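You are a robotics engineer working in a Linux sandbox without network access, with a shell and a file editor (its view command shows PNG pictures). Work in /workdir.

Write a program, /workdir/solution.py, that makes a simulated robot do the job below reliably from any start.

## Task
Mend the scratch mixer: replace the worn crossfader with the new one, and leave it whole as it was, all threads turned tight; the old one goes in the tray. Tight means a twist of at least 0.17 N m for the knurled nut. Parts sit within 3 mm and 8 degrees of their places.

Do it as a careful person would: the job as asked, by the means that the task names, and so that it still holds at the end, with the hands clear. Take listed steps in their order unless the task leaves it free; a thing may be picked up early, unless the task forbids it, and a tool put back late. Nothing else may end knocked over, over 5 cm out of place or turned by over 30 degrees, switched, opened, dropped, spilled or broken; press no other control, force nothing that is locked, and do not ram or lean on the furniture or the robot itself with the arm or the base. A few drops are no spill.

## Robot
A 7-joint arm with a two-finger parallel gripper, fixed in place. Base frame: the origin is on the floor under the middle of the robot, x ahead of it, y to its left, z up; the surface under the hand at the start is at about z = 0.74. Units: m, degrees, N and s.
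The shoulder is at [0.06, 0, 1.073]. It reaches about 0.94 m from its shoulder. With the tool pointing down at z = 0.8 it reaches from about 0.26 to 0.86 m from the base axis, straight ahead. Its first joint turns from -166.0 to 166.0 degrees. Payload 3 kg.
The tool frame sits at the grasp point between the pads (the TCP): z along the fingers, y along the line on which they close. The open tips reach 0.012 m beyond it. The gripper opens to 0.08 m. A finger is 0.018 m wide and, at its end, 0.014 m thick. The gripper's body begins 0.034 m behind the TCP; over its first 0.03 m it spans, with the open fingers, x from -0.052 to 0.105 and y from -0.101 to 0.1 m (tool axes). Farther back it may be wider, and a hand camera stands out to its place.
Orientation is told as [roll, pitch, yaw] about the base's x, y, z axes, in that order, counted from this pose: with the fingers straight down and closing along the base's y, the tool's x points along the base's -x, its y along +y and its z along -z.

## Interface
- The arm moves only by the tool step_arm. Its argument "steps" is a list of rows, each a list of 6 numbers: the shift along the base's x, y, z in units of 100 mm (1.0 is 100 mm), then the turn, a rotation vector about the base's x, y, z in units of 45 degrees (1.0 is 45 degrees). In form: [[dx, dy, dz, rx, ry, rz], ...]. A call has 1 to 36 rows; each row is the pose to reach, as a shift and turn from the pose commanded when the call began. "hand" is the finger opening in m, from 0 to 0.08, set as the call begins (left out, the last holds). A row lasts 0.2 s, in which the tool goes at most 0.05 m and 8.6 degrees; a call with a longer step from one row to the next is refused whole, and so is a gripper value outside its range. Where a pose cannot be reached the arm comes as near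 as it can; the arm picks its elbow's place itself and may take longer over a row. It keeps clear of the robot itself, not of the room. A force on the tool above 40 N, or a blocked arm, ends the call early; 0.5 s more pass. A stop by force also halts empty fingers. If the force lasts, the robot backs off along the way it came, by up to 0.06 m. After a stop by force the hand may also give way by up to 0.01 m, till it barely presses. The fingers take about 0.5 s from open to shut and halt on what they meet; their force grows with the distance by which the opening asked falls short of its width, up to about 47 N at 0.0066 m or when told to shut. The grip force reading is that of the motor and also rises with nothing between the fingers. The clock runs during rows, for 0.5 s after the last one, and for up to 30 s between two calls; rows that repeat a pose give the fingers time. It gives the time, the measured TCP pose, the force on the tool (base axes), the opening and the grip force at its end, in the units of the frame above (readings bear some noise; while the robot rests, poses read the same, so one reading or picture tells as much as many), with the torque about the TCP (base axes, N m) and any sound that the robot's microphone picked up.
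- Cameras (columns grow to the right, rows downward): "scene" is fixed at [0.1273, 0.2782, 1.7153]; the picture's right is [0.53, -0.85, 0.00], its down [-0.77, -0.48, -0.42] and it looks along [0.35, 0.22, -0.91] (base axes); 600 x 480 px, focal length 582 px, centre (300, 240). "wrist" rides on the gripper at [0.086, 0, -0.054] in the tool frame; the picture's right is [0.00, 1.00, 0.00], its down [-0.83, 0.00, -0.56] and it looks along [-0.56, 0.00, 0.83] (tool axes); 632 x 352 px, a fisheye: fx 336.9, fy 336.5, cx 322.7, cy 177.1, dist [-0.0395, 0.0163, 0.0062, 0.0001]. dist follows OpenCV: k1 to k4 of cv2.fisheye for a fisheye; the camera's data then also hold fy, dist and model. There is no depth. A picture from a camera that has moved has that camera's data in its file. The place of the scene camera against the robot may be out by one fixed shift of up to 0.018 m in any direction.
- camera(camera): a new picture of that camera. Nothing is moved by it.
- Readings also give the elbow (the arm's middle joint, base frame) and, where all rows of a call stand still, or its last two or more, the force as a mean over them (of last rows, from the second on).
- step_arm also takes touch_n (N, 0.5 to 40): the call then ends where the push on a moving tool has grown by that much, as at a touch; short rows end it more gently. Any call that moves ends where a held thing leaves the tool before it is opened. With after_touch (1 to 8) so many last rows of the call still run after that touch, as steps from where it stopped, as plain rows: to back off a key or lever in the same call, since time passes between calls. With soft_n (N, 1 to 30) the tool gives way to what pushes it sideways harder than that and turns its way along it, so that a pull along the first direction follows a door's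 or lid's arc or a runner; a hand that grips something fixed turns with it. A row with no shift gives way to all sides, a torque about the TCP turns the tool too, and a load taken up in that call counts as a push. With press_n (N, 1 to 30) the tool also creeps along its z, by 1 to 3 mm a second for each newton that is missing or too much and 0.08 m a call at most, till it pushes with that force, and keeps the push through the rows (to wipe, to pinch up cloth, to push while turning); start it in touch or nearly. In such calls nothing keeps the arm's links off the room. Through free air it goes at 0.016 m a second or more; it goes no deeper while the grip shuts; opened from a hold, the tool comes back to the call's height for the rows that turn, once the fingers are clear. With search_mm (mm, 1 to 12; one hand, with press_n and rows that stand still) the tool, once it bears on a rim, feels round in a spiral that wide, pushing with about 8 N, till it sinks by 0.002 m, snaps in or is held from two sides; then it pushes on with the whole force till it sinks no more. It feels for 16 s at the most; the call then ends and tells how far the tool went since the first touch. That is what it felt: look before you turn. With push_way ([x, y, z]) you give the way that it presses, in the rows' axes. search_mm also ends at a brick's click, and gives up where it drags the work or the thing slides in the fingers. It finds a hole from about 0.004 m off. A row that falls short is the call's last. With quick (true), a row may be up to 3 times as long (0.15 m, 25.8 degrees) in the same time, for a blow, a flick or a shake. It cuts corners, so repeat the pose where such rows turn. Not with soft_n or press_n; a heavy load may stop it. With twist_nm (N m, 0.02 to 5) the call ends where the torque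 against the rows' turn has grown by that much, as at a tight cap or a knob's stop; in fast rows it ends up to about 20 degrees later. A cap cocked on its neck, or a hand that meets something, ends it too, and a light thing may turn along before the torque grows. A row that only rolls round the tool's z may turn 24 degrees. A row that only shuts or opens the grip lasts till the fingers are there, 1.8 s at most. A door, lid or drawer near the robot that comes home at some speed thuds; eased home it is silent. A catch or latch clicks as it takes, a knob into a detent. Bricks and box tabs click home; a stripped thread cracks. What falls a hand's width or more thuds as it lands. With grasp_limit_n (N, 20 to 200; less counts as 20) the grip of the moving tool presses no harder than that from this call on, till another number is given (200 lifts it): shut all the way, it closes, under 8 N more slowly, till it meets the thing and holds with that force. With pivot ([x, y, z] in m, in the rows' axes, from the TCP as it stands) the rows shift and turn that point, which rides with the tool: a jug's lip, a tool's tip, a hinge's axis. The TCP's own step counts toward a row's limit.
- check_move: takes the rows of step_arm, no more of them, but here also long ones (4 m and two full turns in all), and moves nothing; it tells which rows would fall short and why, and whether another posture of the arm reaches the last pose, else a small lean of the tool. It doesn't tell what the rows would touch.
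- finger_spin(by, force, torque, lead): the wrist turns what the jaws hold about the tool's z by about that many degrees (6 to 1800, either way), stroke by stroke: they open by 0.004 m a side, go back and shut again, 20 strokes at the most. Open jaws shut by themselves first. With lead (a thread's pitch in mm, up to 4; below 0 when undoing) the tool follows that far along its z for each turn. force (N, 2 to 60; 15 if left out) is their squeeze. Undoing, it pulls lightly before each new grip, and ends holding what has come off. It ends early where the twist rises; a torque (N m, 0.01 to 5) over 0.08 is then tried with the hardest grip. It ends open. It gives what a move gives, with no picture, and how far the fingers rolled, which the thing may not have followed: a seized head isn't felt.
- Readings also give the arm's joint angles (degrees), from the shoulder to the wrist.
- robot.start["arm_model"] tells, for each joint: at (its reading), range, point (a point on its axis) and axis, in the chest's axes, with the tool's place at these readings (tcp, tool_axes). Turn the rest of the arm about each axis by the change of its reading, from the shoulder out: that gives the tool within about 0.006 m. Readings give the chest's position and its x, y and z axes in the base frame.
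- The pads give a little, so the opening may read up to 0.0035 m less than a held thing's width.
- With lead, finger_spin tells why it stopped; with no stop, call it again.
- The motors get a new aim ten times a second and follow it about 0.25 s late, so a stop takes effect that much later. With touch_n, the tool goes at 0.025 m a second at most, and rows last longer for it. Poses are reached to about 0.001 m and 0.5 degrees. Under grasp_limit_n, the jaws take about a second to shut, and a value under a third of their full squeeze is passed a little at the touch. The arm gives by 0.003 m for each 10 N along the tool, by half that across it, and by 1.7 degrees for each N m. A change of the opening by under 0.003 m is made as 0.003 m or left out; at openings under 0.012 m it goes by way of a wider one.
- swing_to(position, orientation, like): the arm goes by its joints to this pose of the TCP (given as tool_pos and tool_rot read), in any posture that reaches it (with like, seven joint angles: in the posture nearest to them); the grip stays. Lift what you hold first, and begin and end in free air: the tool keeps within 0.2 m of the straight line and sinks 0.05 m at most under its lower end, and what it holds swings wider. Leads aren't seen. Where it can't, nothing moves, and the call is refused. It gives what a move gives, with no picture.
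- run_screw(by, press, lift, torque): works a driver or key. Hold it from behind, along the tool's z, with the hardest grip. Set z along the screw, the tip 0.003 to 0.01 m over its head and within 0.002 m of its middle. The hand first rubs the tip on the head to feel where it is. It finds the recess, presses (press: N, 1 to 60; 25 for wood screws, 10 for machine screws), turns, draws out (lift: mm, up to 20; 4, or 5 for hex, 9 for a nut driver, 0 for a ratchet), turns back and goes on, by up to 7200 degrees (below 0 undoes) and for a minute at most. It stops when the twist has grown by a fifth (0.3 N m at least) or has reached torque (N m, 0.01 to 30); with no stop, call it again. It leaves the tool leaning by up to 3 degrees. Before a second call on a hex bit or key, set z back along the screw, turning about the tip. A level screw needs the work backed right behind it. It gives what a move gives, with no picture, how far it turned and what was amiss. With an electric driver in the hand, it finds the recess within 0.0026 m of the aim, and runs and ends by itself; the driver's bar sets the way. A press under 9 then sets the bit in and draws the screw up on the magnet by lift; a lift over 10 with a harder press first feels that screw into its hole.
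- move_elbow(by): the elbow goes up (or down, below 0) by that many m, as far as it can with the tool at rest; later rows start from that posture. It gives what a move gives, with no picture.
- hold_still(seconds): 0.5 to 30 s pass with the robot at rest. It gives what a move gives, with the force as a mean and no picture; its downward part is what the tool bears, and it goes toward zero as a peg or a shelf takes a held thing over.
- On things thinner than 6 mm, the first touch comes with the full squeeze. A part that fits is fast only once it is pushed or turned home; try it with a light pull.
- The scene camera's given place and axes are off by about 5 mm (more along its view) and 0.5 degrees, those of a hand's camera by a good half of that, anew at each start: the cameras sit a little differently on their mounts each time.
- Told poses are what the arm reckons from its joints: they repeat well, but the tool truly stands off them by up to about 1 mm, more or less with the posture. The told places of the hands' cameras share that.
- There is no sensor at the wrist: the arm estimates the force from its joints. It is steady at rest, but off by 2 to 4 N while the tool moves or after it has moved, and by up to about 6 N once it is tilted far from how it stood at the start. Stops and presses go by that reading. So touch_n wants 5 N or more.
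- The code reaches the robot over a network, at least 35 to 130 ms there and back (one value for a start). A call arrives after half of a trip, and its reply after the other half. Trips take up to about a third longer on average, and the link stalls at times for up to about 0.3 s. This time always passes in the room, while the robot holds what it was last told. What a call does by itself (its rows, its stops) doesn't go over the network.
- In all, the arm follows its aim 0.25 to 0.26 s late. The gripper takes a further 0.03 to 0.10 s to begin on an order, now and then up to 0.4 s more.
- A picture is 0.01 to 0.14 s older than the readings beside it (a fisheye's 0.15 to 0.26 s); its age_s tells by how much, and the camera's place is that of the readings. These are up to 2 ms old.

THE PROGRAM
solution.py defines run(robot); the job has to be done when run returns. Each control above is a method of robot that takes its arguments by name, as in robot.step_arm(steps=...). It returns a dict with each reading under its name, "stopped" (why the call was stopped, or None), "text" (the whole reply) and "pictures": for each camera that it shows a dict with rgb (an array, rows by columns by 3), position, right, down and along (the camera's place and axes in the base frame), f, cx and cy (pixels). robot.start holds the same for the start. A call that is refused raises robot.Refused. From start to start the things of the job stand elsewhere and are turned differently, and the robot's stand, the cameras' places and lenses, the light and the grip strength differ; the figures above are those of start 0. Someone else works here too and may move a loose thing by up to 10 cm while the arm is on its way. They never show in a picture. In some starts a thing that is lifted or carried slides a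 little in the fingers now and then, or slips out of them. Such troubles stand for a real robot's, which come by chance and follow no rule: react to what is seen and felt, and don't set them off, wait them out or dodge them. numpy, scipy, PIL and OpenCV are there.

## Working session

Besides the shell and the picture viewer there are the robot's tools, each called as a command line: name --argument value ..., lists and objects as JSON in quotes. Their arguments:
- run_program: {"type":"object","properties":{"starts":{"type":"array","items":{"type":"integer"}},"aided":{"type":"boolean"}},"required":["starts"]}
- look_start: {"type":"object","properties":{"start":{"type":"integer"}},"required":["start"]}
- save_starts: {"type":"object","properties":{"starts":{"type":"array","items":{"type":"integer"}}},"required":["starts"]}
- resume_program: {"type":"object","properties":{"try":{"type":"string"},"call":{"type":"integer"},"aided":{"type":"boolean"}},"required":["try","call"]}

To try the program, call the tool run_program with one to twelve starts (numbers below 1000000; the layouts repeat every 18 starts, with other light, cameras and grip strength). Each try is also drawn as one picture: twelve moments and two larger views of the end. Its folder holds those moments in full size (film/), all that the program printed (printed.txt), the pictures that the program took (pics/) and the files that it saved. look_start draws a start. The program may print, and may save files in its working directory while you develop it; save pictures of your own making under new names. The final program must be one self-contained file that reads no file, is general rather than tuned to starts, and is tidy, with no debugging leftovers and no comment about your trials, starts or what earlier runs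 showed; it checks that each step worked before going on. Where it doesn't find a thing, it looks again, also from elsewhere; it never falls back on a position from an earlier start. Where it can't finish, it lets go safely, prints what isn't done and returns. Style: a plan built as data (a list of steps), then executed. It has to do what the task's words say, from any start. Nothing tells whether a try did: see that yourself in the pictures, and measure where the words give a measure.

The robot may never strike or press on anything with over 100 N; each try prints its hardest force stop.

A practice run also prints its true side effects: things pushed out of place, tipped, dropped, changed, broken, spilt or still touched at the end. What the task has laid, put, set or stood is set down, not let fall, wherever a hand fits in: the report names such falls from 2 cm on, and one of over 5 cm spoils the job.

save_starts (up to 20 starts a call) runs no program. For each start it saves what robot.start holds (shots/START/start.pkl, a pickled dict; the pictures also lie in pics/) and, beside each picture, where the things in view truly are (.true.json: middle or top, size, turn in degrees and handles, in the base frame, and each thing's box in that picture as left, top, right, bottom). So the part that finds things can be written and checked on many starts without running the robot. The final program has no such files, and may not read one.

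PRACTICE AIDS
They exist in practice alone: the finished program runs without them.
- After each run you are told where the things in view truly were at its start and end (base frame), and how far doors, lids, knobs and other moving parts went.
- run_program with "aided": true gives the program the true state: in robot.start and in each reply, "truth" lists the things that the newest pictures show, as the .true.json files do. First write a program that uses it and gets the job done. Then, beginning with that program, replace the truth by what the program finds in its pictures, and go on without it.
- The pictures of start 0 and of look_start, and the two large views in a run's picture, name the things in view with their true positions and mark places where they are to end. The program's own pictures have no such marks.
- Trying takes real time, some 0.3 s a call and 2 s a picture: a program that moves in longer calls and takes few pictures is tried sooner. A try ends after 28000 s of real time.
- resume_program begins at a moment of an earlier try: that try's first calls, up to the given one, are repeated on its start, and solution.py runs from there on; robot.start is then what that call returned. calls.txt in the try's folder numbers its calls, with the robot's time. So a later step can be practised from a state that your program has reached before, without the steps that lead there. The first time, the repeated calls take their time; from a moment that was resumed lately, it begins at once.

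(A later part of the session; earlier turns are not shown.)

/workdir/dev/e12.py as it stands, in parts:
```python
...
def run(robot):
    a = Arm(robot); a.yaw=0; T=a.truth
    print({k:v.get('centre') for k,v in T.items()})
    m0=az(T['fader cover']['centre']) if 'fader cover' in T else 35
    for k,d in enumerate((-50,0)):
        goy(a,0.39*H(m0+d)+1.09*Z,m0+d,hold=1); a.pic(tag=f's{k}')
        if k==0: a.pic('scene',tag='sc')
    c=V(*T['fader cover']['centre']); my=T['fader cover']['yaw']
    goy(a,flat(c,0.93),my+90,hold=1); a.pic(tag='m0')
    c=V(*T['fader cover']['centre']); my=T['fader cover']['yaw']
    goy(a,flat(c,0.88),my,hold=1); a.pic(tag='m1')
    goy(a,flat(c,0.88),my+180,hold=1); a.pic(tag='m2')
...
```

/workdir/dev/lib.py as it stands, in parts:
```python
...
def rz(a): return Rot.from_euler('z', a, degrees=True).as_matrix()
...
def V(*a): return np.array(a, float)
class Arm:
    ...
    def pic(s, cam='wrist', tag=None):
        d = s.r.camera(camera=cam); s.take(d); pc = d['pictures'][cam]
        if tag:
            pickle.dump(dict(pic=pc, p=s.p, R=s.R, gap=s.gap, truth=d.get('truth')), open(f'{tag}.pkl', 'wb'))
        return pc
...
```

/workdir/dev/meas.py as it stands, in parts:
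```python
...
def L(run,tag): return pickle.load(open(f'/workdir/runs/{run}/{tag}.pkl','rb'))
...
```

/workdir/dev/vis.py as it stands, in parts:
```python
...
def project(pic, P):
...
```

View /tmp/a.png

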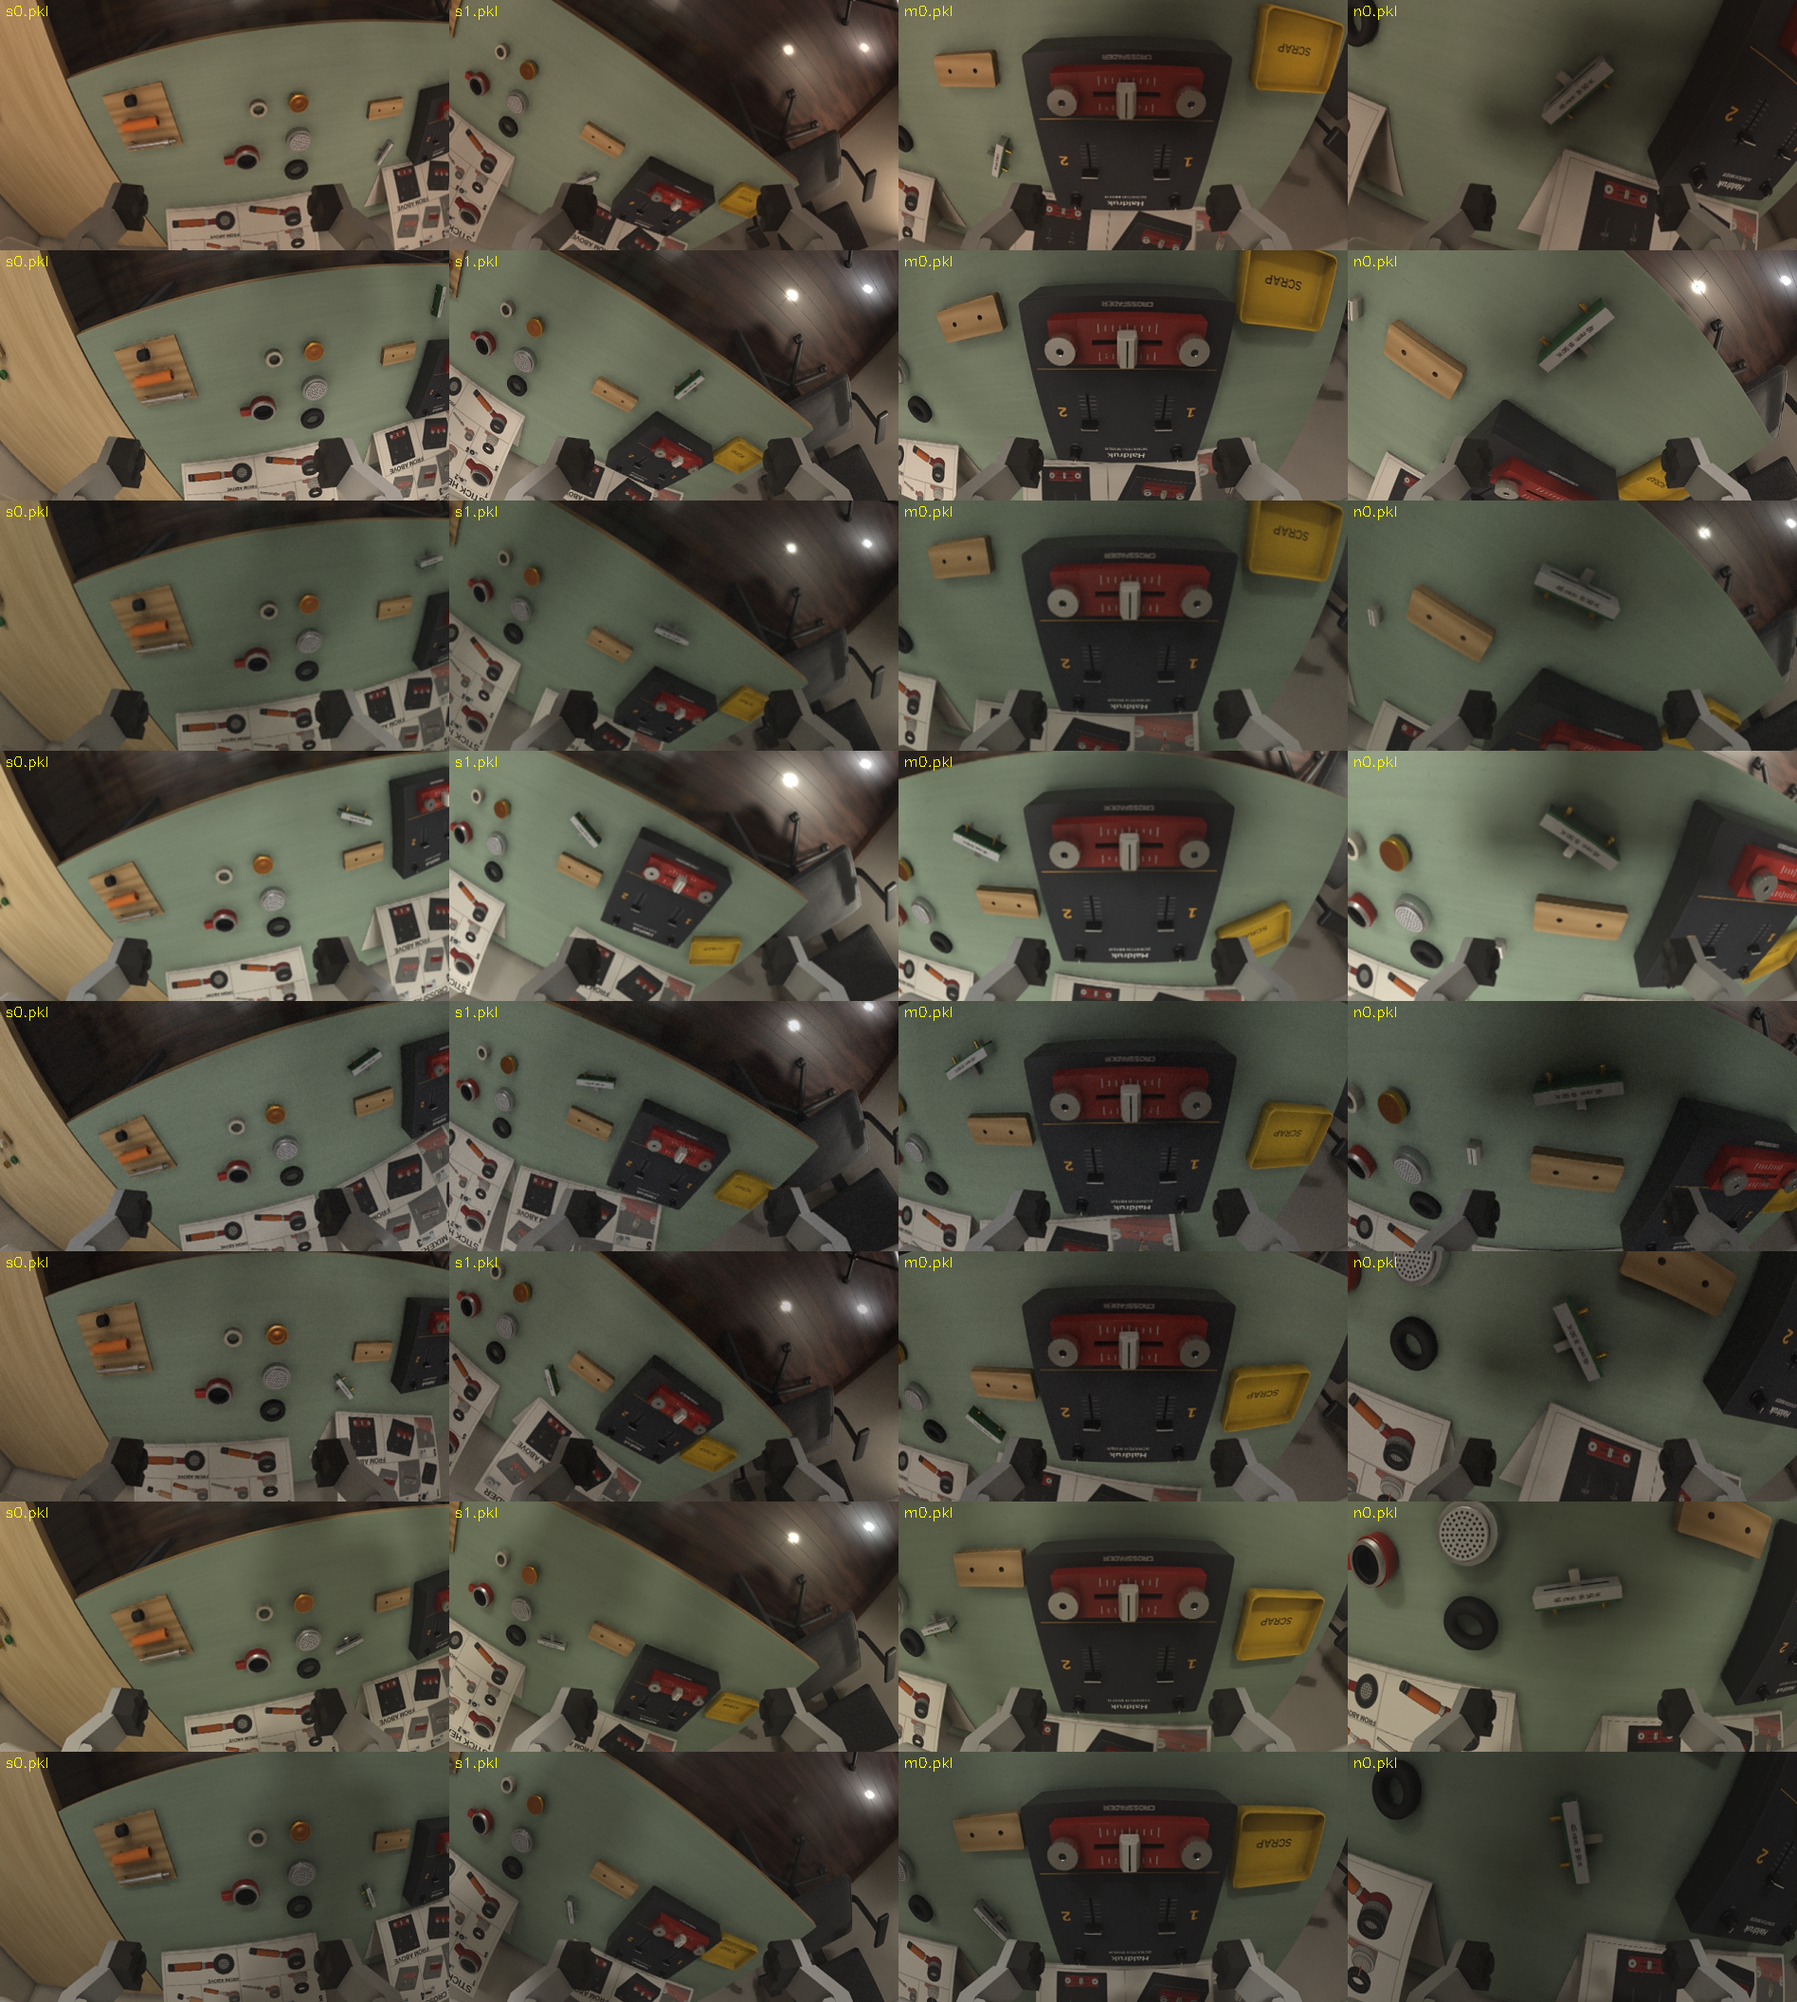

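View /tmp/b.png

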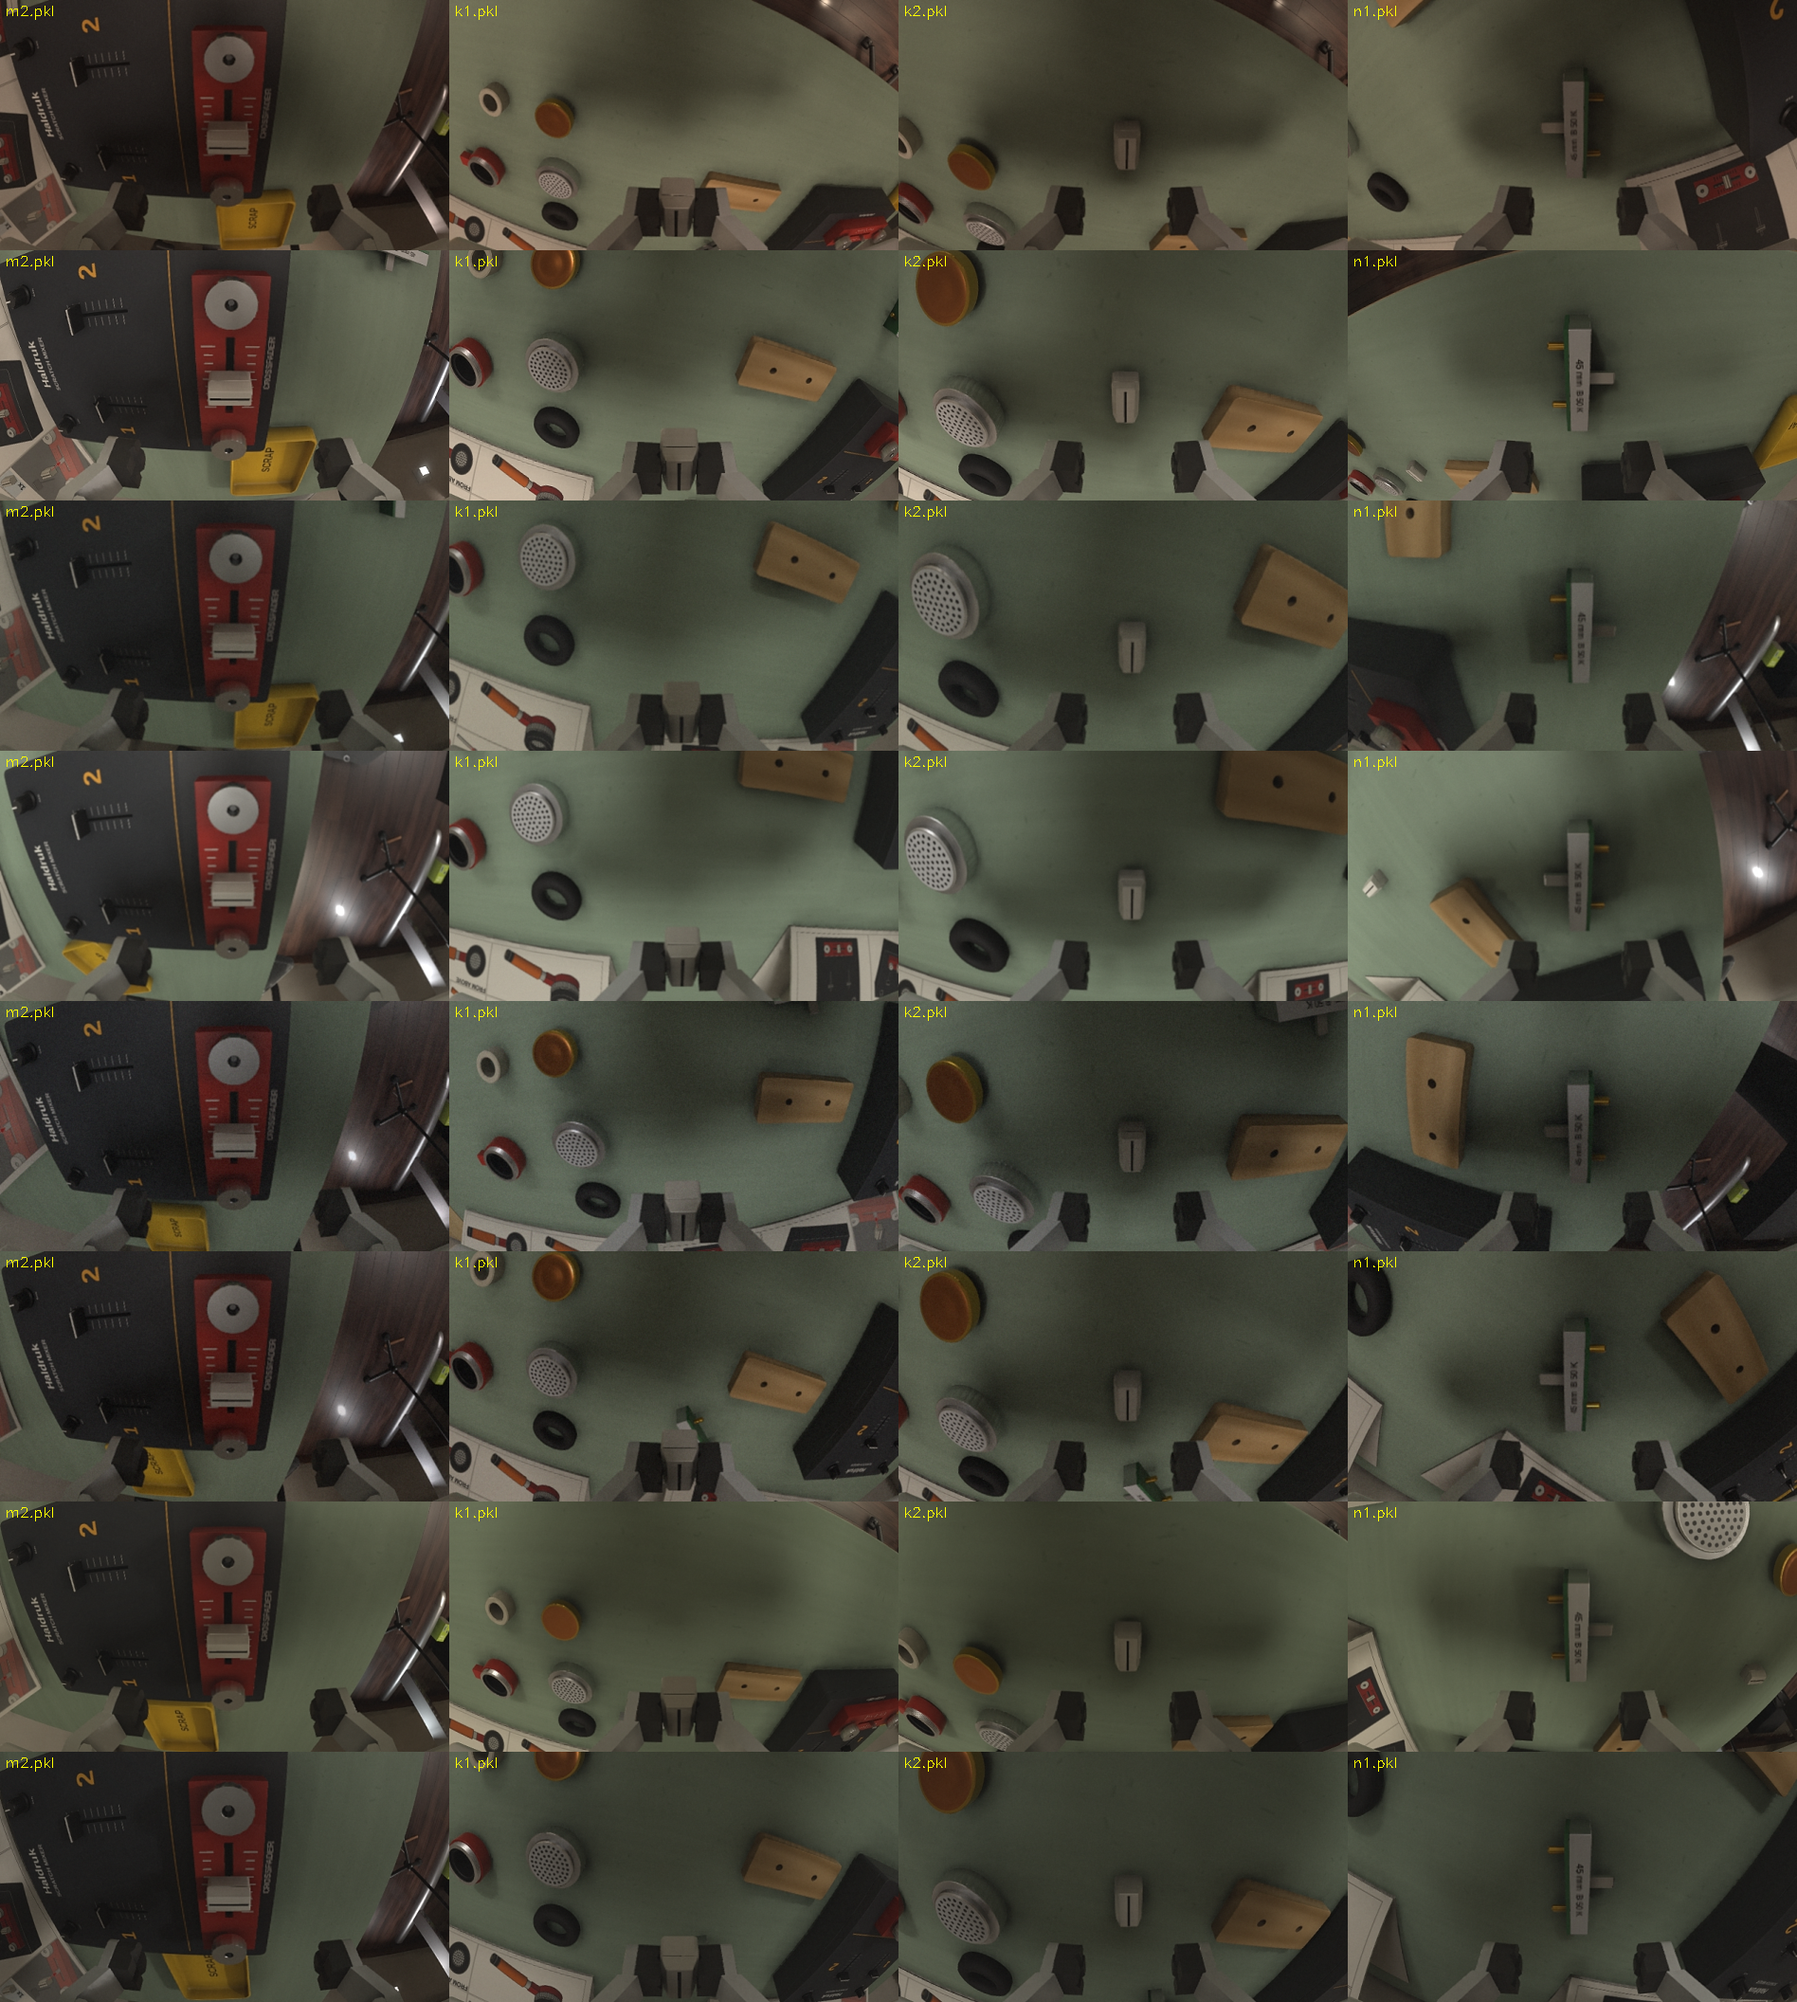

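```bash
cd /workdir; cat > /tmp/chroma.py <<'EOF'
import sys; sys.path.insert(0,'/workdir/dev')
from meas import *
rows=[]
for s in (1,5,6,4):
    r=[]
    for t in ('s1','m2','k2','n1'):
        rgb=L(f'013_start{s}',t)['pic']['rgb'].astype(np.float32)
        l=np.log(cv2.GaussianBlur(rgb,(0,0),1.5)+2)
        g=l[...,1]-(l[...,0]+l[...,2])/2; w=l[...,0]-l[...,2]
        im=np.stack([128-w*200,128+g*500,128+w*200],-1).clip(0,255).astype(np.uint8)
        im=np.repeat((60+g*700).clip(0,255).astype(np.uint8)[...,None],3,2)
        r.append(cv2.resize(im,None,fx=.7,fy=.7,interpolation=cv2.INTER_AREA))
    rows.append(np.hstack(r))
cv2.imwrite('/tmp/a.png',np.vstack(rows))
# colour samples
for s in (1,2,3,4,5,6,7,10):
    out=[]
    def samp(t,P):
        d=L(f'013_start{s}',t); pic=d['pic']; uv=project(pic,P).round().astype(int)
        c=pic['rgb'][uv[1]-2:uv[1]+3,uv[0]-2:uv[0]+3].reshape(-1,3).astype(float); l=np.log(c.mean(0)+2)
        return '%3d %5.2f %5.2f'%(c.mean(),l[1]-(l[0]+l[2])/2,l[0]-l[2])
    T={t['name']:t for t in L(f'013_start{s}','m0')['truth']}; c=V(*T['fader cover']['centre']); R=rz(T['fader cover']['yaw']); c[2]=0
    M=lambda x,y,z:c+R@V(x,y,z)
    print(s,'| table',samp('m0',M(0,-.09,.74)),'| mixer',samp('m0',M(0,.09,.795)),'| red',samp('m0',M(.033,-.015,.813)),'| nut',samp('m0',M(.044,0,.828)),'| tray',samp('t0',V(*[t for t in L(f'013_start{s}','t0')['truth'] if 'scrap' in t['name']][0]['top'])+V(.02,0,0)))
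    rgb=L(f'013_start{s}','k2')['pic']['rgb'].astype(np.float32); l=np.log(cv2.GaussianBlur(rgb,(0,0),2)+2); g=l[...,1]-(l[...,0]+l[...,2])/2; w=l[...,0]-l[...,2]
    print('     shadow',rgb[90:150,290:360].mean().round(),g[90:150,290:360].mean().round(2),w[90:150,290:360].mean().round(2),'sd',g[90:150,290:360].std().round(3),'noise',(rgb-cv2.GaussianBlur(rgb,(0,0),2))[90:150,290:360].std().round(2))
EOF
python3 /tmp/chroma.py
```

```text
1 | table  35 -0.02  0.25 | mixer  40 -0.02  0.19 | red  49 -0.35  1.01 | nut  86  0.01  0.34 | tray  70  0.44  1.59
     shadow 45.0 0.12 0.33 sd 0.005 noise 1.05
2 | table  39  0.02  0.17 | mixer  40 -0.01  0.08 | red  54 -0.34  0.96 | nut 117  0.02  0.22 | tray  89  0.46  1.51
     shadow 60.0 0.13 0.23 sd 0.004 noise 1.0
3 | table  64  0.04  0.16 | mixer  33  0.02 -0.02 | red  50 -0.33  0.88 | nut 101  0.04  0.18 | tray  75  0.44  1.39
     shadow 54.0 0.15 0.17 sd 0.005 noise 1.41
4 | table 112  0.07  0.13 | mixer  50  0.00  0.01 | red  58 -0.29  0.83 | nut 119  0.03  0.17 | tray  81  0.44  1.37
     shadow 51.0 0.15 0.18 sd 0.005 noise 0.97
5 | table  77 -0.16  0.50 | mixer  36 -0.01 -0.06 | red  41 -0.38  0.89 | nut  79  0.01  0.16 | tray  68  0.45  1.43
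     shadow 43.0 0.13 0.15 sd 0.007 noise 1.99
6 | table  95  0.02  0.19 | mixer  31 -0.01  0.03 | red  36 -0.43  1.07 | nut  72  0.03  0.22 | tray  68  0.49  1.53
     shadow 44.0 0.13 0.21 sd 0.006 noise 1.65
7 | table 114  0.05  0.23 | mixer  33  0.02  0.09 | red  49 -0.31  0.96 | nut 107  0.05  0.26 | tray  78  0.49  1.53
     shadow 47.0 0.16 0.26 sd 0.004 noise 0.74
10 | table 106  0.02  0.17 | mixer  31 -0.00  0.04 | red  45 -0.38  1.00 | nut  75  0.03  0.22 | tray  70  0.46  1.46
     shadow 52.0 0.14 0.17 sd 0.004 noise 1.0
```

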